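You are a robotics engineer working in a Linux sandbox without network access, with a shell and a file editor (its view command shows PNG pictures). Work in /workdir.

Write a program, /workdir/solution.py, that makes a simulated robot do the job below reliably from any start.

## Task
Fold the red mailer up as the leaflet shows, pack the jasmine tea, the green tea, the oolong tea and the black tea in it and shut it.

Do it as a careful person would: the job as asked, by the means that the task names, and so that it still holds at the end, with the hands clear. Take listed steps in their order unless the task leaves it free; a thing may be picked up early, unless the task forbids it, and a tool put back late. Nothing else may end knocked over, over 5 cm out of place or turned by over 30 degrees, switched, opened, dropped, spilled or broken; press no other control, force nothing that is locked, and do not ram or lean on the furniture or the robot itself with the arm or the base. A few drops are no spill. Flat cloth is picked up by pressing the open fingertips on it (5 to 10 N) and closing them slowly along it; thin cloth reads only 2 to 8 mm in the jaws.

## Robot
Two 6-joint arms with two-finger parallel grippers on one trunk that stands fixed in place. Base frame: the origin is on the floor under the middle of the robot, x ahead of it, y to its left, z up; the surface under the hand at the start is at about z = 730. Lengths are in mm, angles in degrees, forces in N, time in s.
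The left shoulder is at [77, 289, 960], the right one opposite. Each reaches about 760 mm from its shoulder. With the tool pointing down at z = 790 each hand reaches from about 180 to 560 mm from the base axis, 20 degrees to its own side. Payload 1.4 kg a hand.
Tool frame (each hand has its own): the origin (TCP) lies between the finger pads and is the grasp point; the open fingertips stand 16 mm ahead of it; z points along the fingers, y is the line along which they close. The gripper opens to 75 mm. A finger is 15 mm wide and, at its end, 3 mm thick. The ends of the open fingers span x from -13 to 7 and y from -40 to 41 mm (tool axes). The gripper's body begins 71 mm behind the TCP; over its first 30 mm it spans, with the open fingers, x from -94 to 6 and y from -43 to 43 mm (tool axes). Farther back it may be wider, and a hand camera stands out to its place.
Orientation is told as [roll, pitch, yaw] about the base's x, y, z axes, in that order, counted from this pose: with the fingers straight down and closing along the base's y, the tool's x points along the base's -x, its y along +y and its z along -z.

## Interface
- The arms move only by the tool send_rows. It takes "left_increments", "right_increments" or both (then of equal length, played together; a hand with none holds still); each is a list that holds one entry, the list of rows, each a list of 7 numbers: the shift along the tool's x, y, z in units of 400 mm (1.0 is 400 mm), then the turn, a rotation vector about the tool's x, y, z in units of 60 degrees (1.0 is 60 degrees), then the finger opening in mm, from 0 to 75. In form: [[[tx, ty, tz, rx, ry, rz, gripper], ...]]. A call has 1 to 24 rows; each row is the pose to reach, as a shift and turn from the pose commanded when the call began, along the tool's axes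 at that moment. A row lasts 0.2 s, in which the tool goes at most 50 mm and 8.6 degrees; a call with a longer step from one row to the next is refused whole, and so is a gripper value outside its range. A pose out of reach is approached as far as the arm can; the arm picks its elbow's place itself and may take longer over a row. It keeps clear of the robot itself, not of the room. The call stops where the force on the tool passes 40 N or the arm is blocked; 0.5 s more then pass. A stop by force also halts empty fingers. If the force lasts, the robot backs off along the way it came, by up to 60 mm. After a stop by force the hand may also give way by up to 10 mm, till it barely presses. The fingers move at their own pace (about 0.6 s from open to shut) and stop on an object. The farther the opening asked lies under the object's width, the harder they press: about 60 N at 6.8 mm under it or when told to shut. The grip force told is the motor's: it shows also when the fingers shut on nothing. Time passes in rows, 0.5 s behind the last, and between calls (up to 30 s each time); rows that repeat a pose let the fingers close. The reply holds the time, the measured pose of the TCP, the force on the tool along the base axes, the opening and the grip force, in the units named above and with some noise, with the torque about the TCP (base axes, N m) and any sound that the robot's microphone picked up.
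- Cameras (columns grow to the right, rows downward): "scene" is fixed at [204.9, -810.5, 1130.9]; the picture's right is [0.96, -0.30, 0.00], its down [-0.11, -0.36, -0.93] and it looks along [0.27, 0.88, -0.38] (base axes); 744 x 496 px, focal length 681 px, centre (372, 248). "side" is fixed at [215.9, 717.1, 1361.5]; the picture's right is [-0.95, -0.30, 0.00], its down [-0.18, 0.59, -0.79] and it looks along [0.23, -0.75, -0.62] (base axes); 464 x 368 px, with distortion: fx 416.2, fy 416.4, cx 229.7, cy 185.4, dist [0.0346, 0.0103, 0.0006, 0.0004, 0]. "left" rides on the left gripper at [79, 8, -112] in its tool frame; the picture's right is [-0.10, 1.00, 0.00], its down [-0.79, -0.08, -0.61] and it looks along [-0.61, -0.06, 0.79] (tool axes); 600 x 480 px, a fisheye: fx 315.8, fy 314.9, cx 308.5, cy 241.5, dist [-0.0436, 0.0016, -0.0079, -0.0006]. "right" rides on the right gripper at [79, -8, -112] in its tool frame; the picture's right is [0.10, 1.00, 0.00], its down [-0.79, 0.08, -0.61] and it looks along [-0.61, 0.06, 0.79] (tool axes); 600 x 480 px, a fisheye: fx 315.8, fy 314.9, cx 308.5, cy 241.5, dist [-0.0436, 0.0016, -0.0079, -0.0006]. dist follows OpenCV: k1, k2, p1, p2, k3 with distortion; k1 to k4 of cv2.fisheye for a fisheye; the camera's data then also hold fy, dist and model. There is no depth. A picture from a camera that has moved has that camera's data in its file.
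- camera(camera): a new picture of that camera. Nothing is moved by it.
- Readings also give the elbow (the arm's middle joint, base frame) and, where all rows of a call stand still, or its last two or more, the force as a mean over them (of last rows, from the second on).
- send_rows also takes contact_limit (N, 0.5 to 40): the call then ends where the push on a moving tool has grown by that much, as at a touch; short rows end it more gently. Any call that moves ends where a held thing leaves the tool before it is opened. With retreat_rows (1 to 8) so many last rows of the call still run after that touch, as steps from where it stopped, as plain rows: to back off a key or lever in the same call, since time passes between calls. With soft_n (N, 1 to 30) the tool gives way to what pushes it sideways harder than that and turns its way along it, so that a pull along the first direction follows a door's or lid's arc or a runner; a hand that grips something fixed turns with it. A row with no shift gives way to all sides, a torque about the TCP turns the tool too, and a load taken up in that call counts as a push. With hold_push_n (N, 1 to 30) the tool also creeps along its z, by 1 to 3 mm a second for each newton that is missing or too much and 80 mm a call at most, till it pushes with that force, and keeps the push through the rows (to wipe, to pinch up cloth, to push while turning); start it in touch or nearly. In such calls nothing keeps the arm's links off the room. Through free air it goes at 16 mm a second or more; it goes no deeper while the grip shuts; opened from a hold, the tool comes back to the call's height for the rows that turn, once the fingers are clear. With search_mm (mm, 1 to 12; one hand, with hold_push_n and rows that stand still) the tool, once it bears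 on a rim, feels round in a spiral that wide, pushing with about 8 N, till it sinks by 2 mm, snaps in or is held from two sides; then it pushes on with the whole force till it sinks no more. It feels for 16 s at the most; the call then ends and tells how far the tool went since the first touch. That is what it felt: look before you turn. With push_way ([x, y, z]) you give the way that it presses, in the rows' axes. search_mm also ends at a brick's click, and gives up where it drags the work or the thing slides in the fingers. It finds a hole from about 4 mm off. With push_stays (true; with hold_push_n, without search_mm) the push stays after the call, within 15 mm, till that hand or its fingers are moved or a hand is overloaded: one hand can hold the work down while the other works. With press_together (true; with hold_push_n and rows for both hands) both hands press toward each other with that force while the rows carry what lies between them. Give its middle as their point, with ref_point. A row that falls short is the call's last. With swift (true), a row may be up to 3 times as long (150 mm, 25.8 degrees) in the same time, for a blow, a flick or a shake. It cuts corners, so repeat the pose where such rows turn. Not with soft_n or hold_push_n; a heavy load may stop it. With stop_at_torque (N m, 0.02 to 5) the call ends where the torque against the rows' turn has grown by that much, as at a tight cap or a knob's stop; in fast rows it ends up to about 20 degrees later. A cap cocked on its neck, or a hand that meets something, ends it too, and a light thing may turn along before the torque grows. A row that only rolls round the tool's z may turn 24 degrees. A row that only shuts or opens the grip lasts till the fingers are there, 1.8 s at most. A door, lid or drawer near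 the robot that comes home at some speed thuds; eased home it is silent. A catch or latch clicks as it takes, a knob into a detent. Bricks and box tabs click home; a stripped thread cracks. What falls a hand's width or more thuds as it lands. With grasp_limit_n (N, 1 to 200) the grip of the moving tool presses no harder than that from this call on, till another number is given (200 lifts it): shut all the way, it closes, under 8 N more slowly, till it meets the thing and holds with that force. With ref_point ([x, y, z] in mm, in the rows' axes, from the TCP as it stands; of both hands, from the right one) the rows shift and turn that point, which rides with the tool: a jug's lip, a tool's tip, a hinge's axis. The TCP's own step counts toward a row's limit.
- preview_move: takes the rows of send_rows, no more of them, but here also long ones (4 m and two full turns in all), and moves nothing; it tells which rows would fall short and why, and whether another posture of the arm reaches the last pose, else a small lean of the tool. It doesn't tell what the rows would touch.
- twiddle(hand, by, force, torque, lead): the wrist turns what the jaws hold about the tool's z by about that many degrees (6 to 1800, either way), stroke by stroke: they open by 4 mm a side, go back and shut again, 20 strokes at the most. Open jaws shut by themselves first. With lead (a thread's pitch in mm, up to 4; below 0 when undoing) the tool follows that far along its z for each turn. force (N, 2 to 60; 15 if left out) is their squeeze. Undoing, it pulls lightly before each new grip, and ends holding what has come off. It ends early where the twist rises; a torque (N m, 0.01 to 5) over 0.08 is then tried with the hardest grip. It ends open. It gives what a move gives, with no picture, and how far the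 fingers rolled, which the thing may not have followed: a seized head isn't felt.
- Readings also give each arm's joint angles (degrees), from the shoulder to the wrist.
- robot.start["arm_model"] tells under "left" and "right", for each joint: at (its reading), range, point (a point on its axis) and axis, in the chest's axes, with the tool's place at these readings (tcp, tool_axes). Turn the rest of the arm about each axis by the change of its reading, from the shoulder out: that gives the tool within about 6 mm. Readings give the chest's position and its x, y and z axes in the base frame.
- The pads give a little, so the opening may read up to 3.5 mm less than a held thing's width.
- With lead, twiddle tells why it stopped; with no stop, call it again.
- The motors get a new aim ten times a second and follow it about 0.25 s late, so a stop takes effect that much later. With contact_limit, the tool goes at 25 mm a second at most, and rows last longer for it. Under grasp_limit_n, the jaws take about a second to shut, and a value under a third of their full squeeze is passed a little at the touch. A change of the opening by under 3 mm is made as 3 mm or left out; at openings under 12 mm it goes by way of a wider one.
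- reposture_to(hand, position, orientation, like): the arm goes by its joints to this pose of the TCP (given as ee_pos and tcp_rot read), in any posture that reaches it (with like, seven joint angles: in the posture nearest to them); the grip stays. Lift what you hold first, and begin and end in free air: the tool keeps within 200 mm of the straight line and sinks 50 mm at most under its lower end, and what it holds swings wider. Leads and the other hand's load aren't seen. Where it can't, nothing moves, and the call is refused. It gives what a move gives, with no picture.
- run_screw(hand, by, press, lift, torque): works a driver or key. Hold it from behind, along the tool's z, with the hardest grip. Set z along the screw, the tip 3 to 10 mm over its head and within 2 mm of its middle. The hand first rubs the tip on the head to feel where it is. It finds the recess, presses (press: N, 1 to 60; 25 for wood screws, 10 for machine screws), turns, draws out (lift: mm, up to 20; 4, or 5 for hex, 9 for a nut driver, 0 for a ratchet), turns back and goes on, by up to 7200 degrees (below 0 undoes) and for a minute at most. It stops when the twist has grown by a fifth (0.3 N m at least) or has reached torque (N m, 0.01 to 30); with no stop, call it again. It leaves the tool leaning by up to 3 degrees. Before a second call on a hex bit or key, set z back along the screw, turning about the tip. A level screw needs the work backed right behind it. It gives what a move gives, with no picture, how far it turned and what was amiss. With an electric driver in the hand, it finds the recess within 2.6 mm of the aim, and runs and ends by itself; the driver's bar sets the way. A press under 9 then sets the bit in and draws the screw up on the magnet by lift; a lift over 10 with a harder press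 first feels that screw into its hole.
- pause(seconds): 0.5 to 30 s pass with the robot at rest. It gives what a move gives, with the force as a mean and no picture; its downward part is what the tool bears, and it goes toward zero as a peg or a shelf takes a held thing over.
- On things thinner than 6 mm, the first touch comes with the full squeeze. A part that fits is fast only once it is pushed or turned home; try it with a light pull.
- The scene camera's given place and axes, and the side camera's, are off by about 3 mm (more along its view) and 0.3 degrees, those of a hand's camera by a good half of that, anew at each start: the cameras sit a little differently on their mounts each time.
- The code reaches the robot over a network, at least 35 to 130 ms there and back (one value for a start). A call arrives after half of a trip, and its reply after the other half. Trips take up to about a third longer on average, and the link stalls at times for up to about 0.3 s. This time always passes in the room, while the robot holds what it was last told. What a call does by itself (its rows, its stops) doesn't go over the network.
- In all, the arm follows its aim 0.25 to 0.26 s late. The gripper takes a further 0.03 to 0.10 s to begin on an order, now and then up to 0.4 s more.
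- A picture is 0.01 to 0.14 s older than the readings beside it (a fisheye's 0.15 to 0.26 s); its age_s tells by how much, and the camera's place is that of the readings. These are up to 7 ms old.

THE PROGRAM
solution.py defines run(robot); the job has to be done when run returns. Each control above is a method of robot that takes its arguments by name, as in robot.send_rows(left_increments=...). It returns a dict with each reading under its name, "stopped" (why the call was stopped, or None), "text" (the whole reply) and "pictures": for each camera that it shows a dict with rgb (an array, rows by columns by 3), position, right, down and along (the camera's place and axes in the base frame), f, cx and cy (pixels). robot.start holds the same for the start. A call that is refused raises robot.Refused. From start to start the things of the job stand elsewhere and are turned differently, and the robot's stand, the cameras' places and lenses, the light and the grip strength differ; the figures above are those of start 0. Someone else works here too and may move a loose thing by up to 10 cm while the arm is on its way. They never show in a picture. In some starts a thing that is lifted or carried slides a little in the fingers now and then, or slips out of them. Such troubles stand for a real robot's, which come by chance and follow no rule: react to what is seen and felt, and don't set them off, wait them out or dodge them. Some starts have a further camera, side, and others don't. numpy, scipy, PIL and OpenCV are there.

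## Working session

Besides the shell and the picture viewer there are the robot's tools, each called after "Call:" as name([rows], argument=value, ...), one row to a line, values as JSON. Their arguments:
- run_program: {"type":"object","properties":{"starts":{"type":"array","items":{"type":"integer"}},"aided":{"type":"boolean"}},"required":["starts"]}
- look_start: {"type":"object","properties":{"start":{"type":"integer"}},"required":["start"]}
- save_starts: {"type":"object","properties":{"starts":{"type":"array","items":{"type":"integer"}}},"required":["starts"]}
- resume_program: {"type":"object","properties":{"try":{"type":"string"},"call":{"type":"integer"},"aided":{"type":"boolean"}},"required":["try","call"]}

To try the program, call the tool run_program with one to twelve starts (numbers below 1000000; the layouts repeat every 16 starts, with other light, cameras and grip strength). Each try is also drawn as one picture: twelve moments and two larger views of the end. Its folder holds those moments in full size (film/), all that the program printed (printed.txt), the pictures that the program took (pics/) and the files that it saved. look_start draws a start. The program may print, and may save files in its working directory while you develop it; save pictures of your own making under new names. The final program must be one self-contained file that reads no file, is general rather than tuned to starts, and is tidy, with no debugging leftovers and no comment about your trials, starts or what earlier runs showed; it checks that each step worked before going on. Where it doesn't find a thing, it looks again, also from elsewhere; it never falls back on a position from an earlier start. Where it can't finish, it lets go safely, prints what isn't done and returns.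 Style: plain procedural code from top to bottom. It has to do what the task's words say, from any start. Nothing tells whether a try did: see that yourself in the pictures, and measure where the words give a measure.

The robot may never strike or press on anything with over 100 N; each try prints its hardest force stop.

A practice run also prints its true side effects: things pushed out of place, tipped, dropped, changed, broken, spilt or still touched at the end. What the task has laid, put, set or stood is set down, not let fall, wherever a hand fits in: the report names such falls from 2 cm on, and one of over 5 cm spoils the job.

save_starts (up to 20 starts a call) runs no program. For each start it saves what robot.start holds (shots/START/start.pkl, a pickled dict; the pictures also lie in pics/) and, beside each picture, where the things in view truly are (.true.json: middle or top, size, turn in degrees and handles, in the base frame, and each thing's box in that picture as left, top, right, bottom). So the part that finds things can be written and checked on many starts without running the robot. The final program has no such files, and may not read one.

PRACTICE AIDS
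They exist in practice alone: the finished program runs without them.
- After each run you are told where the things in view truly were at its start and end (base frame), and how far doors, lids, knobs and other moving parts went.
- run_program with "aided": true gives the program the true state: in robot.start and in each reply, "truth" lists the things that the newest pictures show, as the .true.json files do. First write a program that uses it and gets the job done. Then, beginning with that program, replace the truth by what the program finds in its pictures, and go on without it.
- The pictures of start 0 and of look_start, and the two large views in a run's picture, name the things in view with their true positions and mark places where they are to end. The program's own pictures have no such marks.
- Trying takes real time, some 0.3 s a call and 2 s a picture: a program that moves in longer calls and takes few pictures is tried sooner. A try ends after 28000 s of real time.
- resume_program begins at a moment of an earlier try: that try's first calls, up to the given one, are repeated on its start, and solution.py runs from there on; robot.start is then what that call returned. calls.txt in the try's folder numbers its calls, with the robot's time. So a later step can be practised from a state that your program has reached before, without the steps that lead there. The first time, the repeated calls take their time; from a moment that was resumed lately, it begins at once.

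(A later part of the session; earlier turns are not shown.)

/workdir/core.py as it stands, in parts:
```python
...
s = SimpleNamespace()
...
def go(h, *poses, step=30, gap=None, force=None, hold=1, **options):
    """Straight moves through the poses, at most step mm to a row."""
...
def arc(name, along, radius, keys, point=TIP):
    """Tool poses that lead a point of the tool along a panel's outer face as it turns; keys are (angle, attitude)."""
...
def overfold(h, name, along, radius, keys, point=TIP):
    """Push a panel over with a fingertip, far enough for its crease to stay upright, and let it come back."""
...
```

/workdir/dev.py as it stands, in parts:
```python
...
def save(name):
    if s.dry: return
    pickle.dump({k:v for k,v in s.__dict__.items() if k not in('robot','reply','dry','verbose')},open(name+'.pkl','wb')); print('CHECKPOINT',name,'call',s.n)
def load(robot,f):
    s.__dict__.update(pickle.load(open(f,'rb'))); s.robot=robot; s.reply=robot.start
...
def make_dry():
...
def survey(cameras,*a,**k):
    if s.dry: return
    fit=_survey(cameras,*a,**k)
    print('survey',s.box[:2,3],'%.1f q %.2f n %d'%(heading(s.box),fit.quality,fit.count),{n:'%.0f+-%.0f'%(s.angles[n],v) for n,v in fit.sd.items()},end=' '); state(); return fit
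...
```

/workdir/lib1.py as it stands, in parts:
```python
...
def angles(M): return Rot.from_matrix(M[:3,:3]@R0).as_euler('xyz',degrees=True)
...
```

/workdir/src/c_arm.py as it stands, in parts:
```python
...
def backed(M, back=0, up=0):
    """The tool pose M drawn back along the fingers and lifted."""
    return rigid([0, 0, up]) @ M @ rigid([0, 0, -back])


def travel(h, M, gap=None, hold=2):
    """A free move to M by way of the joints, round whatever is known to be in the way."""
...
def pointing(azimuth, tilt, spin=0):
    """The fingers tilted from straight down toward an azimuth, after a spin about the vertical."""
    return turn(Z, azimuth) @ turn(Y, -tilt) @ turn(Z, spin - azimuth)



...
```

```bash
cd /workdir; cat src/d_see.py src/e_job.py
```

```text
# ---------------------------------------------------------------- seeing

def lens(picture, slope):
    """Distance from the picture's centre, in focal lengths, of a ray at this angle from the axis."""
    k = picture.get('dist')
    if picture.get('model') == 'fisheye':
        t = slope ** 2
        return slope * (1 + t * (k[0] + t * (k[1] + t * (k[2] + t * k[3]))))
    r = np.tan(np.minimum(slope, 1.2))
    return r if k is None else r * (1 + r ** 2 * (k[0] + r ** 2 * (k[1] + r ** 2 * k[4])))


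def project(picture, camera, points):
    q = (points - camera[:3, 3]) @ camera[:3, :3]
    r = np.hypot(q[..., 0], q[..., 1]) + 1e-9
    scale = lens(picture, np.minimum(np.arctan2(r, q[..., 2]), 1.5)) / r
    return q[..., :2] * scale[..., None] * [picture['f'], picture.get('fy', picture['f'])] + [picture['cx'], picture['cy']]


def sample(image, pixels, outside=0):
    pixels = np.clip(pixels, -50, 2000).astype(np.float32)
    return cv2.remap(image, pixels[..., 0], pixels[..., 1], cv2.INTER_LINEAR, borderValue=outside)


def in_view(picture, pixels):
    height, width = picture['rgb'].shape[:2]
    inside = (pixels > 6).all(-1) & (pixels < [width - 7, height - 7]).all(-1)
    return inside & ((norm(pixels - [picture['cx'], picture['cy']], axis=-1) < 290) | (picture.get('model') != 'fisheye'))


def hidden(eye, points, balls, margin):
    """Which of the points the balls hide from the eye."""
    ray = points - eye
    length = norm(ray, axis=1)[:, None]
    centre = balls[:, :3] - eye
    along = ray / length @ centre.T
    near = norm(centre, axis=1)
    size = balls[:, 3] * 1.3 + margin + near * .02
    return ((near > size + 25) & (along > 0) & (along < length + balls[:, 3]) & (near ** 2 - along ** 2 < size ** 2)).any(1)


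def snap(name, picture=None):
    """A picture with its camera's true pose, its redness, and the balls of the arms that may hide things."""
    picture = picture or call('camera', camera=name)['pictures'][name]
    rgb = picture['rgb'].astype(np.float32)
    red, green = rgb[..., 0], rgb[..., 1]
    camera = tool(name) @ s.arm[name].mount if name in HANDS else s.fixed[name]
    return SimpleNamespace(name=name, picture=picture, camera=camera, rgb=rgb, strength=red - 1.2 * green,
                           red=np.clip(((red - green) / (red + green + 8) - .2) / .22, 0, 1),
                           balls=np.vstack([balls_now(h) for h in HANDS]))


def cast(eye, rays, folds):
    """How far each ray runs (in lengths of itself) till it meets card; all in the mailer's frame."""
    origin = ((eye - folds[:, :3, 3])[:, None] @ folds[:, :3, :3])
    way = rays[None] @ folds[:, :3, :3]
    run = (1 - origin[..., 2]) / np.where(np.abs(way[..., 2]) < 1e-9, 1e-9, way[..., 2])
    i = np.clip(origin[..., :2] + way[..., :2] * run[..., None] + 450.5, 0, 899).astype(int)
    met = (LABEL[i[..., 0], i[..., 1]] == np.arange(len(folds))[:, None]) & (run > 0)
    return np.where(met, run, np.inf).min(0)


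def rim_in(folds, panel, points):
    return np.einsum('nij,nj->ni', folds[panel, :3, :3], points) + folds[panel, :3, 3]


def visible_rims(view, camera, box, folds):
    """The rim points that this view should show, as outlines against the background or as cut edges before other card."""
    local = inv(box) @ camera
    eye, axes = local[:3, 3], folds[RIM_PANEL, :3, :3]
    place = rim_in(folds, RIM_PANEL, RIM_POINT)
    ray = place - eye
    depth = norm(ray, axis=1)[:, None]
    outward = np.einsum('nij,nj->ni', axes, RIM_NORMAL)
    across = np.cross(ray, np.cross(outward, axes[:, :, 2]))
    across /= norm(across, axis=1)[:, None] + 1e-9
    across *= np.where((across * outward).sum(1) < 0, -1, 1)[:, None] * depth / view.picture['f']
    facing = -(ray * axes[:, :, 2]).sum(1) / depth[:, 0]
    behind = np.minimum(cast(eye, ray + 4 * across, folds), cast(eye, ray + 8 * across, folds))
    seen = (cast(eye, ray, folds) > 1 - 3 / depth[:, 0]) & in_view(view.picture, project(view.picture, local, place))
    seen &= ~hidden(camera[:3, 3], apply(box, place), view.balls, 2)
    outline = seen & np.isinf(behind) & np.isfinite(cast(eye, ray - 4 * across, folds))
    ridge = seen & ~outline & RIM_CUT & (behind > 1 + 8 / depth[:, 0]) & (-(ray * outward).sum(1) > .4 * depth[:, 0])
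    ridge &= depth[:, 0] < 1.1 * view.picture['f']
    k = np.flatnonzero(outline | ridge)
    points = RIM_POINT[k] + (np.sign(facing[k]) * outline[k])[:, None] * Z
    pixels = project(view.picture, local, rim_in(folds, RIM_PANEL[k], points))
    along = project(view.picture, local, place[k] + np.cross(outward, axes[:, :, 2])[k]) - project(view.picture, local, place[k])
    normal = along[:, ::-1] * [1, -1] / (norm(along, axis=1)[:, None] + 1e-9)
    normal *= np.sign(((project(view.picture, local, place[k] + across[k]) - project(view.picture, local, place[k])) * normal).sum(1))[:, None]
    return SimpleNamespace(panel=RIM_PANEL[k], points=points, pixels=pixels, normal=normal, ridge=ridge[k],
                           spacing=np.minimum(1, norm(along, axis=1)))


def match_rims(view, rims, reach):
    """Search up to reach pixels across each rim for where it really is."""
    steps = np.arange(-reach - 3, reach + 3.1, .5)
    across = rims.pixels[:, None] + rims.normal[:, None] * steps[None, :, None]
    red, strength = sample(view.red, across), sample(view.strength, across)
    inside, outside = strength[:, :-12], strength[:, 12:]
    drop = (strength[:, 4:-8] - strength[:, 8:-4]) / (np.abs(inside) + 10) * red[:, :-12] * (1 - np.minimum(red[:, 10:-2], red[:, 12:]))
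    dip = (np.minimum(inside, outside) - strength[:, 6:-6]) / (np.abs(inside + outside) / 2 + 10) * red[:, :-12] * red[:, 12:]
    score = np.where(rims.ridge[:, None], dip, drop)
    best = (score * np.exp(-.5 * (steps[6:-6] / reach) ** 2)).argmax(1)
    rows = np.arange(len(best))
    near = np.clip(best[:, None] + np.arange(-2, 3), 0, score.shape[1] - 1)
    weight = np.maximum(score[rows[:, None], near], 0) ** 2 + 1e-9
    rims.found = score[rows, best] > .14
    rims.target = rims.pixels + rims.normal * ((steps[6:-6][near] * weight).sum(1) / weight.sum(1))[:, None]


def fit_mailer(views, box, angles, place_sd, angle_sd, camera_sd, reaches):
    """Fit the mailer's place, the named crease angles and a small error of each camera to the rims in the pictures."""
    names = list(angle_sd)
    sd = np.r_[place_sd, [angle_sd[n] for n in names], np.tile(np.repeat(camera_sd, 3) * np.repeat([1, np.pi / 180], 3), len(views))]
    shared = 3 + len(names)

    def state(x):
        x = x * sd
        return (rigid([x[0], x[1], 0]) @ box @ rigid([0, 0, 0], turn(Z, x[2])),
                {**angles, **{n: angles.get(n, 0) + d for n, d in zip(names, x[3:])}},
                [v.camera @ twist(x[shared + 6 * i:shared + 6 * i + 6]) for i, v in enumerate(views)])

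    def misses(x):
        place, bent, cameras = state(x)
        folds = folded(bent)
        return np.concatenate([((project(v.picture, inv(place) @ c, rim_in(folds, r.panel, r.points)) - r.target) * r.normal).sum(1)
                               for v, c, r in zip(views, cameras, rims)])

    x = np.zeros(len(sd))
    for reach in reaches:
        place, bent, cameras = state(x)
        rims = [visible_rims(v, c, place, folded(bent)) for v, c in zip(views, cameras)]
        scale = np.concatenate([np.full(len(r.panel), reach if v.name in HANDS else max(3, reach / 2)) for v, r in zip(views, rims)])
        if len(scale) < 10:
            return SimpleNamespace(box=box, angles=angles, cameras=cameras, quality=0, count=0, cov=np.diag(sd ** 2), sd=angle_sd, agree={})
        for v, r in zip(views, rims):
            r.found, r.target = np.zeros(0, bool), np.zeros((0, 2))
            if len(r.panel):
                match_rims(v, r, reach if v.name in HANDS else max(3, reach // 2))
        found, spacing, panel = (np.concatenate([getattr(r, key) for r in rims]) for key in ('found', 'spacing', 'panel'))
        e = misses(x)
        J = np.stack([(misses(x + d) - e) / 1e-3 for d in np.eye(len(x)) * 1e-3], 1)
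        change = np.zeros(len(x))
        for _ in range(6):
            left = e + J @ change
            weight = found * spacing / ((scale / 3) ** 2 + left ** 2) / 2
            H = J.T @ (J * weight[:, None]) + np.eye(len(x))
            change = -np.linalg.solve(H, J.T @ (weight * e) + x)
        x = x + change
    place, bent, cameras = state(x)
    good = found & (np.abs(misses(x)) < 2)
    cov = inv(H) * np.outer(sd, sd)
    return SimpleNamespace(box=place, angles=bent, cameras=cameras, quality=good.mean(), count=good.sum(), cov=cov,
                           sd={n: cov[3 + i, 3 + i] ** .5 for i, n in enumerate(names)},
                           agree={n: (good[panel == k].sum(), (panel == k).sum()) for k, n in enumerate(NAMES)})


def top_view(view, image, height, step=4):
    """An image of a view laid out on a level plane ahead of the robot; NaN where the view does not show it."""
    grid = np.stack(np.meshgrid(np.arange(0, 960., step), np.arange(-720, 720., step), [height], indexing='ij'), -1)[:, :, 0]
    pixels = project(view.picture, view.camera, grid)
    out = sample(image, pixels)
    out[~in_view(view.picture, pixels) | hidden(view.camera[:3, 3], grid.reshape(-1, 3), view.balls, 8).reshape(grid.shape[:2])] = np.nan
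    return out


def find_blank(views):
    """The place of the flat blank that explains most of the red in the views, and the share of it that is seen."""
    votes = np.array([top_view(v, v.red * 2 - 1, s.table) for v in views])
    votes = (np.nansum(votes, 0) / np.maximum(1, np.isfinite(votes).sum(0))).astype(np.float32)
    shape = (LABEL < 255) - .7 * ((LABEL == 255) & (FAR.min(0) < 24))
    best = (-1, None)
    for angle in range(0, 360, 4):
        offsets = np.stack(np.meshgrid(*[np.arange(-80, 81.) * 4] * 2, indexing='ij'), -1) @ turn(Z, angle)[:2, :2]
        i = np.clip(offsets + 450.5, 0, 899).astype(int)
        score = cv2.filter2D(votes, -1, shape[i[..., 0], i[..., 1]].astype(np.float32), borderType=cv2.BORDER_CONSTANT)[45:165]
        row, column = np.unravel_index(score.argmax(), score.shape)
        if score.max() > best[0]:
            best = (score.max(), on_table((row + 45) * 4, column * 4 - 720, angle))
    return best[1], best[0] * 16 / np.abs(shape).sum()


def sight(name):
    """Measure where a camera is over the flat blank, for the calibration."""
    view = snap(name)
    known = sum(seen[0] == name for seen in s.sightings) > 1 or name not in HANDS
    fit = fit_mailer([view], s.box, {}, (.01, .01, .01), {}, (10, 4), (16, 10, 6, 4, 3) if known else (44, 36, 28, 20, 14, 10, 6, 4, 3))
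    if fit.quality < .7 or fit.count < 70:
        return False
    noise = np.diag(np.repeat([.6, .003], 3) ** 2) + fit.cov[3:, 3:]
    s.sightings.append((name, s.arm[name].q if name in HANDS else camera_pose(view.picture), inv(s.box) @ fit.cameras[0],
                        inv(np.linalg.cholesky(noise))))
    return True


def calibrate():
    """Joint offsets, base and camera mount of each arm, the fixed cameras and the blank's place, from all sightings."""
    sd = np.r_[[.035] * 6, [2] * 3, [.007] * 3, [1.5] * 3, [.003] * 3]

    def model(h, x):
        a, x = s.arm[h], x * sd
        foot = rigid(a.read.points[0])
        return corrected(a.read, x[:6], foot @ twist(x[6:12]) @ inv(foot)), a.told_mount @ twist(x[12:])

    def place(x):
        return rigid(x[36:39]) @ s.box @ rigid([0, 0, 0], turn(Z, x[39]))

    def errors(x):
        models = {L: model(L, x[:18]), R: model(R, x[18:36])}
        out = [x[:36], x[36:] / 20]
        for name, where, seen, whiten in s.sightings:
            told = forward(models[name][0], where)[0] @ models[name][1] if name in HANDS else where
            D = inv(place(x) @ seen) @ told
            e = np.r_[D[:3, 3], rotvec(D)]
            out.append(whiten @ e if name in HANDS else e / [4, 4, 8, .007, .007, .007])
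        return np.concatenate(out)

    x = least_squares(errors, np.zeros(40), loss='soft_l1', f_scale=2, ftol=1e-4).x
    s.box = place(x)
    s.table = s.box[2, 3]
    for h, part in zip(HANDS, (x[:18], x[18:36])):
        a = s.arm[h]
        a.true, a.mount = model(h, part)
        a.aim = forward(a.true, a.aim_q)[0]
    for name, _, seen, _ in s.sightings:
        if name not in HANDS:
            s.fixed[name] = s.box @ seen
    return np.abs(errors(x)[40:]).max()


# ---------------------------------------------------------------- basic moves

def park(h):
    travel(h, rigid([340, SIDE[h] * 390, 930], turn(Y, -20) @ turn(X, -SIDE[h] * 20) @ DOWN))


def press(h, p, rot, gap=70, force=20):
    """Hold the card down with both fingertips."""
    travel(h, at([*p, 25], rot), gap)
    go(h, at([*p, 3], rot), step=8)
    go(h, s.arm[h].aim, force=-Z * force, hold=2)


def unpress(h):
    go(h, backed(s.arm[h].aim, up=8), force=np.zeros(3), hold=0)
    go(h, backed(s.arm[h].aim, up=22), hold=0)


def grip(h, force):
    go(h, s.arm[h].aim, gap=[0], hold=3, grasp_limit_n=force)
    return s.reply[h + '_finger_gap']


def survey(cameras, place=(4, 4, 2), bent=None, reaches=(12, 8, 6, 4, 3)):
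    """Look, and bring the mailer's place and the named creases (name: how unsure) up to date."""
    fit = fit_mailer([snap(c) for c in cameras], s.box, s.angles, place, bent or {}, (1, .3), reaches)
    s.box, s.angles = fit.box, fit.angles
    return fit


def curl(side, degrees):
    return {side + ' top': degrees / 2, side + ' inner': degrees / 2}


def wrench(h, foot, inward, width, rot, rolls, push=20, squeeze=8):
    """Crease a flat flap with one hand: a fingertip pins the card at foot and the other finger lifts the flap's edge."""
    axis, side = np.cross(Z, inward), np.sign((rot @ DOWN)[:, 1] @ inward)
    foot, shift = np.array([*foot, 2.]), np.zeros(3)

    def pose(roll, gap, up=0):
        return at(foot + shift + Z * up, turn(axis, roll) @ rot, (5, side * gap / 2, 16))

    travel(h, pose(0, 72, 25), 72)
    for top in rolls:
        for _ in range(3):
            go(h, pose(-1.6, 72, -1), step=8, gap=[72])
            go(h, pose(-1.6, 72), force=-push * Z, lever=(2, side * 28, 16), hold=2)
            miss = (tip(h, (5, side * 36, 16)) - foot) * [1, 1, 0]
            shift -= miss * .8
            trace('open', h, (5, side * 36, 16))
            if abs(miss @ inward) < 3 and norm(miss) < 9:
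                break
            go(h, pose(0, 72, 6), force=[np.zeros(3)])
        shift += miss * .8
        go(h, pose(-1.6, width), gap=[0], lever=(2, side * 28, 16), hold=5, grasp_limit_n=squeeze)
        for roll in (top / 2, top):
            gap = s.reply[h + '_finger_gap']
            if gap < .55 * width:
                break
            go(h, pose(roll, gap), lever=(5, side * gap / 2, 16), hold=0)
        trace('top', h, (5, side * (s.reply[h + '_finger_gap'] / 2 + 1), 16))
        go(h, pose(roll, 72, 3), gap=[72], force=np.zeros(3), hold=2)
        shift -= miss * .8
        go(h, pose(0, 72, 6), hold=0)


def sprung(most):
    """Where a crease comes to rest after it has been bent that far."""
    return max(0, .58 * (most - 15))


def arc(name, along, radius, keys, point=TIP):
    """Tool poses that lead a point of the tool along a panel's outer face as it turns; keys are (angle, attitude)."""
    _, p, d, _ = PANELS[name]
    spot = np.array([*p, -1.]) + np.array([*d, 0]) * radius + np.abs([d[1], d[0], 0]) * along
    poses, forces = [], []
    for (a, A), (b, B) in zip(keys, keys[1:]):
        count = int(max(abs(b - a) / 11, np.degrees(norm(rotvec(A.T @ B))) / 6)) + 1
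        for t in np.arange(len(poses) > 0, count + 1) / count:
            angle = a + (b - a) * t
            C = carried(name, {**s.angles, name: angle})
            spring = max(0, angle - max(s.angles.get(name, 0), sprung(max(k for k, _ in keys) if b < a else angle)))
            poses.append(at(apply(C, spot), A @ unrotvec(rotvec(A.T @ B) * t), point))
            forces.append(s.box[:3, :3] @ C[:3, 2] * CREASE[name.split()[-1]] * spring / radius)
    return poses, forces


def overfold(h, name, along, radius, keys, point=TIP):
    """Push a panel over with a fingertip, far enough for its crease to stay upright, and let it come back."""
    poses, forces = arc(name, along, radius, keys, point)
    top = int(np.argmax(norm(forces, axis=1))) + 1
    follow(h, poses[:top], forces=forces[:top], lever=point, hold=1)
    trace('over', h, point)
    follow(h, poses[top:], forces=forces[top:], lever=point, hold=0)
    s.angles[name] = sprung(max(k for k, _ in keys))


def mixed(first, last, t):
    return {n: first.get(n, 0) * (1 - t) + last.get(n, first.get(n, 0)) * t for n in {**first, **last}}


def clear_of_table(M, gap, height=8):
    """The tool pose M, lifted so far that the open hand keeps that height above the table."""
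    balls = hand_balls(gap)
    return backed(M, up=max(0, s.table + height - (apply(M, balls[:, :3])[:, 2] - balls[:, 3]).min()))


def take(h, name, G, angles, way, gap=36, force=40):
    """Bring the open jaws round a panel from the given way (mailer frame) and grip it; the creases then stand at angles."""
    M = s.box @ carried(name, {**s.angles, **angles}) @ G
    inside = clear_of_table(M, gap)
    outside = rigid(s.box[:3, :3] @ way) @ inside
    travel(h, backed(outside, up=15), gap)
    go(h, backed(outside, up=3), inside, step=10, hold=2)
    trace('take', h)
    go(h, inside, gap=[0], hold=1, grasp_limit_n=force)
    go(h, M, hold=1)
    s.angles.update(angles)
    s.arm[h].holds = name, G
    trace('took', h)


def swing(hands, angles, box=None, hold=1, down=0):
    """Bend creases to these angles, and slide the mailer to box, by the panels that the hands hold."""
    box = s.box if box is None else box
    bend = sum(abs(v - s.angles.get(n, 0)) for n, v in angles.items())
    count = int(max(bend / 7, *np.divide(apart(s.box, box), (20, 4)))) + 1
    plans = {}
    for h in hands:
        name, G = s.arm[h].holds
        path = [between(s.box, box, t) @ carried(name, mixed(s.angles, angles, t)) @ G for t in np.arange(1, count + 1) / count]
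        plans[h] = plan(h, path, forces=[-Z * down], hold=hold)
    play(plans)
    s.box = box
    s.angles.update(angles)
    trace('swung', h)


def anchor(h, force=9):
    """Press the side that the hand holds down on the table."""
    go(h, s.arm[h].aim, force=-Z * force, lever=(2, 0, 42), hold=2)


def regrip(h, G, force):
    """Loosen the jaws, turn them on the panel to the grasp G and grip again."""
    name = s.arm[h].holds[0]
    go(h, s.arm[h].aim, gap=[12], hold=0)
    B = s.box @ carried(name, s.angles) @ G
    shift = rigid(TIP)
    follow(h, [between(s.arm[h].aim @ shift, B @ shift, t) @ inv(shift) for t in np.arange(1, 9) / 8])
    grip(h, force)
    s.arm[h].holds = name, G


def let_go(h, way, gap=40):
    """Open the jaws and draw them away (mailer frame)."""
    go(h, s.arm[h].aim, gap=[gap], force=np.zeros(3), hold=1)
    go(h, rigid(s.box[:3, :3] @ way) @ s.arm[h].aim, step=15, hold=0)


def trace(*what):
    pass


# ---------------------------------------------------------------- the steps

def find_and_calibrate():
    s.box, _ = find_blank([snap(c, s.robot.start['pictures'][c]) for c in s.fixed])
    for h in HANDS:
        park(h)
    views = [snap(c) for c in s.fixed]
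    s.box = fit_mailer(views, find_blank(views)[0], {}, (10, 10, 4), {}, (3, .3), (12, 8, 6, 6)).box
    for c in s.fixed:
        sight(c)
    for h in HANDS:
        for x, y, z, yaw, pitch, lean in ((430, 150, 860, -10, 15, 40), (440, 60, 830, 10, 20, 0), (400, -20, 820, 45, 40, 5),
                                          (330, 60, 830, 95, 5, 0), (430, 70, 810, 90, 42, -5), (450, 140, 810, 30, 0, 25)):
            travel(h, at([x, SIDE[h] * y, z], attitude(h, yaw, pitch, lean), frame=np.eye(4)), 60, hold=3)
            if sight(h) and len(s.sightings) % 2 == 0:
                calibrate()
        park(h)
    return calibrate()
```

```bash
cd /workdir; cat dev.py solution.py tmp/feas.py tmp/f8.py dry.py
```

```text
"development helpers: checkpoints, truth, dry runs"
import pickle,sys,os,time,traceback
import core
from core import *
np.set_printoptions(precision=1,suppress=True,linewidth=200)
s.n=0; s.truth={}; s.dry=False; s.verbose=False
SHORT={'front wall':'front','back wall':'back','tuck flap':'tuck'}
def short(n):
    n=n[len('red mailer '):]
    return SHORT.get(n,n.replace(' wall top',' top').replace(' wall','').replace('lid wing','wing'))
def take_truth(r):
    for t in r.get('truth') or []: s.truth[t['name']]=t; t['call']=s.n
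_call=core.call
def call(name,**kw):
    if s.dry: return None
    s.n+=1
    try: r=_call(name,**kw)
    except Trouble: raise
    take_truth(r)
    if name!='camera':
        for l in r['text'].split('\n'):
            if not (l.startswith(('left_','right_','clock','chest')) or 'allow a turn' in l): print('  !',s.n,l)
    return r
core.call=call
def save(name):
    if s.dry: return
    pickle.dump({k:v for k,v in s.__dict__.items() if k not in('robot','reply','dry','verbose')},open(name+'.pkl','wb')); print('CHECKPOINT',name,'call',s.n)
def load(robot,f):
    s.__dict__.update(pickle.load(open(f,'rb'))); s.robot=robot; s.reply=robot.start
def true_angles(): return {short(n):t['now'] for n,t in s.truth.items() if 'now' in t}
def true_box():
    m=s.truth['red mailer']; return on_table(*m['centre'][:2],m['yaw']+90)
def true_teas(): return {n:rigid([*t['centre'][:2],t['centre'][2]-10],turn(Z,t['yaw'])) for n,t in s.truth.items() if n.endswith(' tea')}
def state(tag=''):
    if s.dry: return print(tag)
    m=s.truth.get('red mailer')
    if m: print(tag,'T',*np.int32(m['centre'][:2]),int(wrap(m['yaw']+90)),m.get('tilt') or '',' '.join('%s%s%d'%(''.join(w[0] for w in short(n).split()) if ' ' in short(n) else short(n),'=' if t['call']==s.n else '~',round(t['now'])) for n,t in s.truth.items() if abs(t.get('now',0))>1))
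def look(tag,*cams):
    for c in cams or ('scene',): call('camera',camera=c)
    state(tag)
def show(tag,h,point=TIP):
    if s.dry: return
    a=s.arm[h]; M=inv(s.box)@tool(h); A=inv(s.box)@a.aim; t=np.r_[point,1]
    print(tag,h[0],'tip',M[:3]@t,'err',(M-A)[:3]@t,np.degrees(rotvec(M[:3,:3]@A[:3,:3].T)).round(),'F',s.reply[h+'_wrist_force'],'g',s.reply[h+'_finger_gap'],end=' '); state()
def guarded(main):
    def run(robot):
        try: main(robot)
        except Trouble as e: print('ERR',e,[(f.name,f.lineno) for f in traceback.extract_tb(sys.exc_info()[2])][1:]); look('end',L,R,'scene')
    return run
def make_dry():
    s.dry=True
    def send(plans,**kw):
        for h,rows in plans.items():
            a=s.arm[h]; worst={}; m=99; other=balls_now(OTHER[h]); F=folded(s.angles); j3=999
            for r in rows:
                m=min(m,spare(a,r.told)); j3=min(j3,np.degrees(r.q[2]))
                b=arm_balls(a.true,r.q,r.gap)
                for k,v in room(b[b[:,3]>4],other,F).items(): worst[k]=min(worst.get(k,999),v)
            a.q=a.motors=r.q; a.gap=r.gap
            st=[f for f in traceback.extract_stack() if f.name not in('send','follow','go','travel','play')][-2:]
            bad={k:round(v) for k,v in worst.items() if v<{'table':2,'mailer':-7}.get(k,12)}
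            if m<8 or j3<48 or bad or s.verbose: print('   ',*[f'{f.name}:{f.lineno}' for f in st],h,'marg %.0f'%m,np.degrees(r.q).round(),bad)
    core.send=send
    def rest(h,lift=0):
        a=s.arm[h]; a.command=forward(a.read,a.motors)[0]; a.aim,a.aim_q,a.force,a.way,a.lost=tool(h),a.q,np.zeros(3),np.zeros(6),False
    core.rest=rest; globals()['rest']=rest
    s.dry_gap=True

def trace(tag,h=None,point=TIP):
    if s.dry: return
    if h: print(tag,h[0],tip(h,point),'g',s.reply[h+'_finger_gap'],s.reply[h+'_gripper_force'],'F',s.reply[h+'_wrist_force'],end=' ')
    state('' if h else tag)
core.trace=trace
_survey=core.survey
def survey(cameras,*a,**k):
    if s.dry: return
    fit=_survey(cameras,*a,**k)
    print('survey',s.box[:2,3],'%.1f q %.2f n %d'%(heading(s.box),fit.quality,fit.count),{n:'%.0f+-%.0f'%(s.angles[n],v) for n,v in fit.sd.items()},end=' '); state(); return fit
core.survey=survey
import sys; sys.path.insert(0,'/workdir')
from dev import *
@guarded
def run(robot):
    load(robot,'/workdir/runs/054_start6/c5.pkl')
    swing([L],{},on_table(402,-35,-10)); anchor(L); survey(('scene',R))
    A=attitude(R,90,20,-25); point=(2,np.sign((A@DOWN)[0,1])*-18,16)
    travel(R,at([-130,-40,25],A,point),36)
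    go(R,at([-120,-40,9],A,point),step=10)
    overfold(R,'front',-40,45,[(11,A),(90,A),(163,attitude(R,90,20,-8)),(105,A)],point)
    go(R,backed(s.arm[R].aim,40,30),force=np.zeros(3))
    survey(('scene',R),bent={'front':10})
    swing([L],{},on_table(372,-45,-18)); anchor(L)
    survey(('scene',R))
    save('c6')
    wrench(R,(180,-75),Y,57,attitude(R,0,32),(42,42))
    s.angles['right wing']=27
    go(R,at([175,-130,60],attitude(R,0,32,20)))
    survey(('scene',R),bent={'right wing':10})
    take(R,'right wing',grasp('right wing',182,25,-15),{'right wing':48},(0,-36,0))
    save('c7')
    swing([R],{'back':30,'right wing':30}); swing([R],{'back':70,'right wing':8})
    swing(HANDS,{},on_table(402,12,-20)); anchor(L)
    regrip(R,grasp('right wing',187,22,-58),50)
    swing([R],{'back':110,'right wing':3});swing([R],{'back':142,'right wing':0})
    look('top')
    swing([R],{'back':78,'right wing':10})
    let_go(R,(10,-50,40),30)
    s.angles.update({'back':70,'right wing':20})
    survey(('scene',R),bent={'back':10,'lid':5,'right wing':10})
    save('c8')
import sys; sys.path.insert(0,'/workdir/tmp')
from opt import *
import itertools
def score(h,steps,skip=(),rmin=3.2,other=None):
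    "steps: (pose in mailer frame, angles, gap). returns margin, clearance, what, index"
    a=s.arm[h]; q=None; m=99; c=(99,'',0); mi=0
    for i,(M,ang,gap) in enumerate(steps):
        M=s.box@M
        q=posture(h,M) if q is None else inverse(a.true,M,q)
        k=spare(a,q)
        if q is not None: k=min(k,np.degrees(q[2])-35)
        if k<m: m=k; mi=(i,None if q is None else int(np.minimum(q-a.range[:,0],a.range[:,1]-q).argmin())+1)
        if q is None: return m,mi,c
        b=arm_balls(a.true,q,gap); fing=(np.arange(len(b))<42)[b[:,3]>rmin]; b=b[b[:,3]>rmin]; P=apply(inv(s.box),b[:,:3])
        D=card_distance(P,folded(ang))-b[:,3]; D[np.ix_([n in skip for n in NAMES],fing)]=99
        d=dict(zip(NAMES,D.min(1))); d['tab']=(P[:,2]-b[:,3]).min()
        d['plat']=(np.hypot(np.maximum(b[:,0]-170,0),np.maximum(b[:,2]-850,0))-b[:,3]).min()-8
        d['leaf']=(650+.4*P[:,2]-b[:,0]-b[:,3]).min()-8
        if other is not None: d['arm']=ball_gap(b,other)-10
        for n,v in d.items():
            if (n!='tab' or n not in skip) and v<c[0]: c=(round(float(v),1),n,i)
    return round(float(m),1),mi,c
def swingsteps(name,G,keys,base={},gap=2):
    return [(carried(name,{**base,**k})@G,{**base,**k},gap) for k in keys]
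def wrenchsteps(foot,inward,rot,rolls=(0,20,38)):
    axis=np.cross(Z,inward); side=np.sign((rot@DOWN)[:,1]@inward)
    return [(at([*foot,2],turn(axis,r)@rot,(5,side*g/2,16),np.eye(4)),{},g) for r,g in zip(rolls,(72,55,45))]

def balls(h,M,gap=2):
    q=posture(h,s.box@M); return None if q is None else arm_balls(s.arm[h].true,q,gap)
def val(r): return min(r[0]-3,r[2][0]*1.0+3)

def best(c): 
    r=max(c,key=lambda t:val(t[0])); return '%d %s %s'%(val(r[0]),r[1:],r[0][2][1:] if r[0][0]-3>r[0][2][0]+3 else r[0][1])
from feas import *
I=np.eye(4)
def one(h,name,along,r,ang,rot,b,o,gap=0,point=TIP,lim=-.02):
    _,p,d,_=PANELS[name]; spot=np.array([*p,-1.])+np.array([*d,0])*r+np.abs([d[1],d[0],0])*along
    A={**b,name:ang}; C=carried(name,A)
    if (rot@DOWN)[:,2]@C[:3,2]<lim: return (-99,0,(-99,'side',0))
    return score(h,[(at(apply(C,spot),rot,point,I),A,gap)],(name,),other=o,rmin=4)
def lead(name,ang,rot,b,along,r):
    "how far finger balls within the panel outline stand ahead of the tip"
    _,p,d,_=PANELS[name]; spot=np.array([*p,-1.])+np.array([*d,0])*r+np.abs([d[1],d[0],0])*along
    A={**b,name:ang}; C=carried(name,A); M=inv(C)@at(apply(C,spot),rot,TIP,I); B=hand_balls(0); P=apply(M,B[:,:3])
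    i=np.clip(P[:,:2]+450.5,0,899).astype(int); ins=FAR[NAMES.index(name)][i[:,0],i[:,1]]<B[:,3]
    return (P[ins,2]+B[ins,3]).max() if ins.any() else 0
def chain(h,name,along,r,angs,b,o,cands,cap=22):
    rots=[pointing(*c) for c in cands]; V=[]
    for ang in angs:
        v=[]
        for rot in rots:
            k=val(one(h,name,along,r,ang,rot,b,o)); 
            if k>-5: k=min(k,cap+.1*(k-cap))-1.5*max(0,lead(name,ang,rot,b,along,r)-2)
            v.append(k)
        V.append(v)
    V=np.array(V); Rr=np.array(rots); D=np.degrees(np.arccos(np.clip((np.einsum('aij,bij->ab',Rr,Rr)-1)/2,-1,1)))
    cost=np.exp(-(V-cap)/6)
    acc=cost[0]; back=[]
    for c in cost[1:]:
        T=acc[:,None]+(D/45)**2; back.append(T.argmin(0)); acc=T.min(0)+c
    k=[acc.argmin()]
    for bk in back[::-1]: k.append(bk[k[-1]])
    k=k[::-1]
    return [(a,cands[i],round(V[j,i])) for j,(a,i) in enumerate(zip(angs,k))]
cands=[(az,ti,sp) for ti in (0,15,30,45) for az in (range(-180,180,30) if ti else (0,)) for sp in range(-120,151,30)]
if __name__=='__main__':
  base={'left inner':52,'right inner':58,'front':73,'back':65,'right wing':15}
  GL=carried('left inner',base)@grasp('left inner',0,27,25,1)
  for pose in ((395,0,-20),(385,-50,-5)):
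    s.box=on_table(*pose); o=balls(L,GL); print(pose)
    print(chain(R,'right front ear',-90,32,(-15,30,75,115,155),base,o,cands),flush=True)
    print(chain(R,'right back ear',90,32,(-15,30,75,115,155),{**base,'right front ear':80},o,cands),flush=True)
import sys,pickle,json; sys.path.insert(0,'/workdir')
import dev; dev.make_dry()
from dev import s
k=sys.argv[1] if len(sys.argv)>1 else 6; s.verbose=len(sys.argv)>2
import solution
class R: start=pickle.load(open(f'/workdir/shots/{k}/start.pkl','rb'))
R.start['truth']=json.load(open(f'/workdir/shots/{k}/pics/000_scene.true.json'))['things']
solution.run(R)
```

```bash
cd /workdir; ls runs/056_start6 runs/056_start6/pics; tail -30 runs/056_start6/printed.txt; ls start0/pics; cat tmp/opt.py | head -30; cat tmp/mont.py tmp/sc.sh
```

```text
runs/056_start6:
c6.pkl
c7.pkl
c8.pkl
calls.txt
film
film.png
pics
printed.txt
solution.py

runs/056_start6/pics:
153_right.json
153_right.png
156_scene.json
156_scene.png
157_right.json
157_right.png
164_scene.json
164_scene.png
165_right.json
165_right.png
168_scene.json
168_scene.png
169_right.json
169_right.png
188_scene.json
188_scene.png
189_right.json
189_right.png
204_scene.json
204_scene.png
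208_scene.json
208_scene.png
209_right.json
209_right.png
swung l [  0.4 171.3  23.7] g 1.7 35.2 F [-5.2, -1.7, 2.5]  T 401 -38 -10  ri=58 front=25 li=52
survey [404.9 -36.4] -10.0 q 0.97 n 203 {}  T 400 -38 -10  ri=58 front=25 li=52
over r [-19.1 -41.7  24.3] g 35.3 0.6 F [-7.5, -3.4, 12.2]  T 407 -38 -8  rfe=-4 ri~58 lfe=-4 front=141 li=52
survey [407.5 -36.4] -8.5 q 0.96 n 349 {'front': '81+-0'}  T 407 -38 -8  ri=58 front=73 lt=-1 li=52
swung l [  1.5 173.   24.1] g 1.7 35.2 F [-5.0, 1.6, 2.5]  T 375 -48 -17 1 ri=58 front=73 li=52
survey [371.9 -46.3] -17.5 q 0.90 n 273 {}  T 376 -48 -17  ri=58 front=73 lt=-1 li=52
CHECKPOINT c6 call 135
open r [172.4 -77.7  -2.5] g 70.0 0.2 F [-5.1, 0.7, 25.2]  T 376 -48 -16  ri~58 front~73 lt=-1 li=52
top r [174.1 -76.1  -1.3] g 46.2 7.5 F [-3.4, -4.4, 22.3]  T 376 -48 -16  ri~58 front~73 lt=-1 rw=45 li=53
open r [178.9 -75.8  -3.3] g 72.0 0.1 F [-0.5, 2.2, 22.4]  T 375 -47 -17  ri~58 front~73 lt=-1 rw=14 li=53
top r [182.4 -74.6  -1.8] g 45.1 5.2 F [-3.4, -4.1, 22.2]  T 375 -47 -17  ri~58 front~73 lt=-1 rw=61 li=53
survey [377.8 -46.6] -16.4 q 0.97 n 277 {'right wing': '25+-1'}  T 375 -47 -17  ri=58 front~73 lt=-1 rw=25 li=53
take r [181.6 -98.6  20. ] g 35.3 0.6 F [-10.8, -0.3, 2.9]  T 374 -47 -17  ri~58 front~73 lt=-1 rw=30 li=53
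took r [182.4 -97.9  21.1] g 1.7 34.3 F [-0.5, -0.4, -0.1]  T 374 -47 -17 1 ri~58 front~73 rw=46 li=53
CHECKPOINT c7 call 157
swung r [ 155.7 -105.    69.7] g 1.7 34.7 F [7.0, -1.2, -2.5]  T 366 -46 -19 3 ri~58 front~73 back=15 rw=27 lid=14 li=55
swung r [  95.9 -107.1  117.2] g 1.7 34.7 F [6.0, -1.3, -2.3]  T 365 -46 -19 1 ri=58 front~73 lo=-2 back~15 rw=7 lid=12 li=54
swung r [  99.2 -108.3  117.3] g 1.7 35.0 F [0.8, -2.9, 2.2]  T 394 10 -22 1 ri=58 front~73 back~15 rw=9 lid=9 li=51
swung r [  15.1 -109.1  125.2] g 1.7 49.9 F [5.6, 0.2, 1.2]  T 398 11 -20 5 ri=58 front~73 lo=2 back~15 rw=6 lid~9 li=53
swung r [ -42.  -113.    81.9] g 1.7 50.0 F [0.9, -1.0, 4.0]  T 393 14 -22 3 ri=58 front~73 lo=2 back~15 rw=1 lid~9 li=51 lbe=-3
top T 393 14 -22 3 ri=58 front~73 lo=2 back~15 rw=1 lid~9 li=51 lbe=-3
swung r [  75.8 -112.8  123.2] g 1.7 49.6 F [-8.3, -1.3, -0.6]  T 396 13 -22 3 ri=58 rbe=-1 front~73 lo=2 back~15 rw=9 lid=4 li=53
survey [396.9  12.3] -21.9 q 0.81 n 359 {'back': '64+-1', 'lid': '4+-1', 'right wing': '17+-3'}  T 395 13 -22  ri~58 rbe=-1 front~73 lt=-1 back~15 rw=15 lid=1 li=52
CHECKPOINT c8 call 172
000_left.json
000_left.png
000_right.json
000_right.png
000_scene.json
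000_scene.png
000_side.json
000_side.png
import sys,pickle; sys.path.insert(0,'/workdir')
import dev; dev.make_dry()
from dev import *
class Rb: start=pickle.load(open('/workdir/shots/6/start.pkl','rb'))
begin(Rb); s.box=on_table(385,-5,-15)
def evalp(h,M,ang,gap,rmin=3.2):
    a=s.arm[h]; q=posture(h,M); m=spare(a,q)
    if q is None: return m,{'ik':-99},None
    b=arm_balls(a.true,q,gap); b=b[b[:,3]>rmin]; P=apply(inv(s.box),b[:,:3])
    d=dict(zip(NAMES,(card_distance(P,folded(ang))-b[:,3]).min(1))); d['tab']=(P[:,2]-b[:,3]).min()
    d['plat']=(np.hypot(np.maximum(b[:,0]-170,0),np.maximum(b[:,2]-850,0))-b[:,3]).min()
    return m,d,np.c_[P,b[:,3]]
def worst(d): k=min(d,key=d.get); return k,round(float(d[k]))
import sys,cv2,numpy as np
def mont(files,out,cols=2,w=None,crop=None,scale=1,gamma=None):
    ims=[]
    for f in files:
        im=cv2.imread(f) if isinstance(f,str) else f
        if crop: im=im[crop[1]:crop[3],crop[0]:crop[2]]
        if gamma: im=(255*(im/255.)**gamma).astype(np.uint8)
        if scale!=1: im=cv2.resize(im,None,fx=scale,fy=scale,interpolation=cv2.INTER_CUBIC if scale>1 else cv2.INTER_AREA)
        im=im.copy()
        if isinstance(f,str): cv2.putText(im,f.split('/')[-1][:-4],(3,14),0,.5,(0,255,255),1)
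        ims.append(im)
    H=max(i.shape[0] for i in ims);W=max(i.shape[1] for i in ims)
    rows=(len(ims)+cols-1)//cols
    o=np.zeros((H*rows,W*cols,3),np.uint8)
    for k,i in enumerate(ims): o[k//cols*H:k//cols*H+i.shape[0],k%cols*W:k%cols*W+i.shape[1]]=i
    cv2.imwrite(out,o)
if __name__=='__main__':
    import argparse
    a=argparse.ArgumentParser();a.add_argument('f',nargs='+');a.add_argument('-o',default='/workdir/tmp/m.png');a.add_argument('-c',type=int,default=2);a.add_argument('-s',type=float,default=1);a.add_argument('-k',type=int,nargs=4);a.add_argument('-g',type=float)
    a=a.parse_args();mont(a.f,a.o,a.c,crop=a.k,scale=a.s,gamma=a.g)
#!/bin/bash
# sc.sh run cam from count [mont args]
d=$(ls -d /workdir/runs/$1* | head -1); c=$2; f=$3; n=$4; shift 4
python /workdir/tmp/mont.py $(ls $d/pics/*_$c.png | tail -n +$f | head -$n) "$@"
```

View /workdir/start0/pics/000_scene.png

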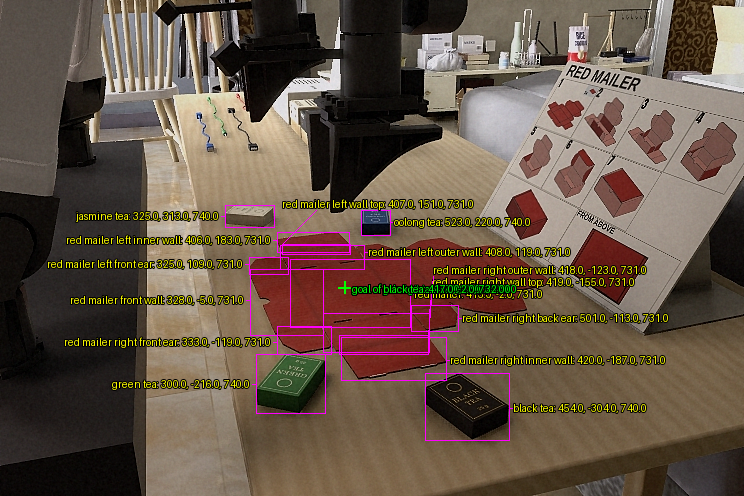

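```bash
cd /workdir; python tmp/mont.py runs/056_start6/pics/208_scene.png runs/056_start6/pics/209_right.png -c 2; tail -5 runs/056_start6/calls.txt | cut -c1-200
```

```text
168 270.8 s send_rows
169 271.9 s send_rows
170 273.4 s send_rows
171 273.5 s camera
172 273.6 s camera
```

View /workdir/tmp/m.png

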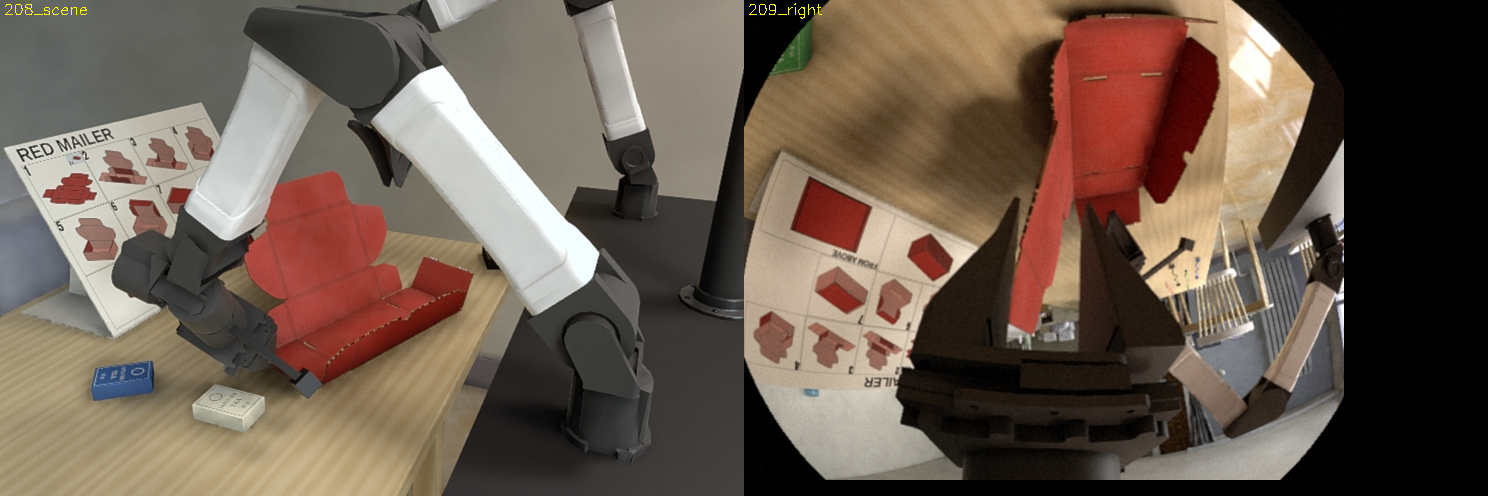

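```bash
cd /workdir; cat > solution.py <<'E'
import sys; sys.path.insert(0,'/workdir')
from dev import *
def ear(h,name,along,table,radius=32):
    keys=[(a,pointing(*k)) for a,k in table]
    first=arc(name,along,radius,keys)[0][0]
    travel(h,backed(first,25,5),0)
    go(h,first,step=12)
    overfold(h,name,along,radius,keys)
    go(h,backed(s.arm[h].aim,45,10),force=np.zeros(3),hold=0)
@guarded
def run(robot):
    load(robot,'/workdir/runs/056_start6/c8.pkl'); s.angles['front']=73
    ear(R,'right front ear',-90,[(-18,(-30,45,90)),(30,(60,30,120)),(75,(90,45,120)),(115,(90,45,90)),(160,(120,45,90)),(100,(90,45,90))])
    survey(('scene',R),bent={'right front ear':15,'front':4})
    ear(R,'right back ear',90,[(-18,(150,45,-90)),(30,(90,45,-30)),(75,(60,45,-30)),(115,(30,45,0)),(160,(30,45,30)),(100,(45,45,0))])
    survey(('scene',R),bent={'right back ear':15,'back':4})
    save('c9')
E
cat > tmp/dryc.py <<'E'
import sys; sys.path.insert(0,'/workdir')
import dev,pickle; dev.make_dry()
from dev import s
s.verbose=len(sys.argv)>1
import solution
class R: start=pickle.load(open('/workdir/shots/6/start.pkl','rb'))
solution.run(R)
E
python tmp/dryc.py v
```

```text
    run:13 ear:6 right marg 13 [ 69.  55.  83.  69. 128.   9.] {}
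    run:13 ear:7 right marg 22 [ 67.  57.  87.  63. 129.   7.] {}
    ear:8 overfold:853 right marg 23 [ 31.  32. 122.   7.  50. -29.] {}
    ear:8 overfold:855 right marg 30 [ 34.  19. 144. -22.  68. -25.] {}
    run:13 ear:9 right marg 27 [ 30.   5. 147.  -9.  65. -29.] {}
    run:15 ear:6 right marg 8 [  3.  63.  71.  78.  56. 105.] {}
    run:15 ear:7 right marg 10 [  5.  63.  76.  72.  55. 107.] {}
    ear:8 overfold:853 right marg 11 [ 40.  30. 127. -16. 112.  24.] {}
    ear:8 overfold:855 right marg 32 [ 30.  23. 142. -29.  96.  50.] {}
    run:15 ear:9 right marg 27 [ 31.   8. 148. -19.  96.  51.] {}
```

Call:
resume_program(try="056_start6", call=172, aided=true)

```text
start 6: the program ran to its end; ended at 311 s after 17 calls; force stops 0; side effects: present left inner is still touched; picture: runs/057_start6/film.png
truly, at the start (base frame, mm): red mailer middle [377.0, -31.0, 731.0], turned -88.0 degrees; jasmine tea middle [469.0, 258.0, 740.0], turned -90.0 degrees; red mailer inside top [381.0, -31.0, 732.0], turned -88.0 degrees; green tea middle [577.0, -320.0, 740.0], turned -141.0 degrees; oolong tea middle [625.0, 261.0, 740.0], turned 128.0 degrees; black tea middle [279.0, -320.0, 740.0], turned -158.0 degrees; red mailer right outer wall middle [381.0, -153.0, 731.0], turned to -0.0 degrees (shut 90.0, open 0.0); red mailer right wall top middle [382.0, -185.0, 731.0], turned to 0.0 degrees (shut 90.0, open 0.0); red mailer right front ear middle [296.0, -148.0, 731.0], turned to -0.0 degrees (shut 90.0, open 0.0); red mailer right inner wall middle [383.0, -216.0, 731.0], turned to 0.0 degrees (shut 90.0, open 0.0); red mailer left front ear middle [289.0, 80.0, 731.0], turned to -0.0 degrees (shut 90.0, open 0.0); red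 mailer right back ear middle [464.0, -142.0, 731.0], turned to 0.0 degrees (shut 90.0, open 0.0); red mailer front wall middle [291.0, -34.0, 731.0], turned to 0.0 degrees (shut 90.0, open 0.0); red mailer left outer wall middle [373.0, 90.0, 731.0], turned to -0.0 degrees (shut 90.0, open 0.0); red mailer left wall top middle [371.0, 122.0, 731.0], turned to 0.0 degrees (shut 90.0, open 0.0); red mailer back wall middle [462.0, -28.0, 731.0], turned to -0.0 degrees (shut 90.0, open 0.0)
truly, at the end (base frame, mm): red mailer middle [396.0, 13.0, 731.0], turned -111.0 degrees; jasmine tea middle [469.0, 258.0, 740.0], turned -90.0 degrees; red mailer inside top [400.0, 11.0, 733.0], turned -111.0 degrees; green tea middle [577.0, -320.0, 740.0], turned -141.0 degrees; oolong tea middle [625.0, 261.0, 740.0], turned 128.0 degrees; black tea middle [279.0, -320.0, 740.0], turned -158.0 degrees; red mailer left inner wall middle [460.0, 175.0, 754.0], turned to 52.1 degrees (shut 90.0, open 0.0); red mailer left wall top middle [452.0, 156.0, 731.0], turned to -1.0 degrees (shut 90.0, open 0.0); red mailer left outer wall middle [440.0, 126.0, 731.0], turned to 0.0 degrees (shut 90.0, open 0.0); red mailer right back ear middle [414.0, -97.0, 768.0], turned to 74.1 degrees (shut 90.0, open 0.0); red mailer right inner wall middle [334.0, -147.0, 756.0], turned to 58.1 degrees (shut 90.0, open 0.0); red mailer right front ear middle [314.0, -57.0, 768.0], turned to 76.1 degrees (shut 90.0, open 0.0); red mailer left front ear middle [371.0, 145.0, 754.0], turned to -0.6 degrees (shut 90.0, open 0.0); red mailer right outer wall middle [352.0, -101.0, 731.0], turned to 0.4 degrees (shut 90.0, open 0.0); red mailer right wall top middle [341.0, -130.0, 732.0], turned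 to 0.6 degrees (shut 90.0, open 0.0); red mailer left back ear middle [507.0, 92.0, 752.0], turned to -0.4 degrees (shut 90.0, open 0.0)
truly, parts that move: red mailer right outer wall turns from 90 (shut) to 0 (open) degrees: -0 at the start, -0.9 to 0.7 on the way, 0.4 at the end; red mailer right wall top turns from 90 (shut) to 0 (open) degrees: 0 at the start, 0 to 0.9 on the way, 0.6 at the end; red mailer right front ear turns from 90 (shut) to 0 (open) degrees: -0 at the start, -4.5 to 147.2 on the way, 76.1 at the end; red mailer right inner wall turns from 90 (shut) to 0 (open) degrees: 0 at the start, 0 to 58.3 on the way, 58.1 at the end; red mailer left front ear turns from 90 (shut) to 0 (open) degrees: -0 at the start, -4.5 to 0.2 on the way, -0.6 at the end; red mailer right back ear turns from 90 (shut) to 0 (open) degrees: 0 at the start, -1.3 to 142.8 on the way, 74.1 at the end; red mailer front wall turns from 90 (shut) to 0 (open) degrees: 0 at the start, 0 to 141.2 on the way, 55.6 at the end; red mailer left outer wall turns from 90 (shut) to 0 (open) degrees: -0 at the start, -2.6 to 2.1 on the way, 0 at the end
over r [-55.5 -59.9  37.1] g 0.0 21.5 F [-5.0, -1.7, 1.8]  T 396 13 -21  rfe=147 ri=58 rbe~-1 front=54 back~15 rw~15 lid~1 li=52
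survey [396.9  10.8] -21.0 q 0.92 n 403 {'right front ear': '81+-1', 'front': '57+-0'}  T 396 13 -21  rfe=76 ri=58 rbe=-1 front~56 back~15 rw~15 lid~1 li=52
over r [ 61.3 -60.1  38. ] g 0.0 21.3 F [-3.6, -4.1, 2.7]  T 396 13 -21  rfe=76 ri~58 rbe=143 front~56 back=49 rw=15 lid~1 li=52
survey [397.4  11.9] -21.1 q 0.91 n 316 {'right back ear': '75+-0', 'back': '47+-0'}  T 396 13 -21  rfe=76 ri=58 rbe=74 front~56 back~49 rw~15 lid~1 li=52
CHECKPOINT c9 call 189
```

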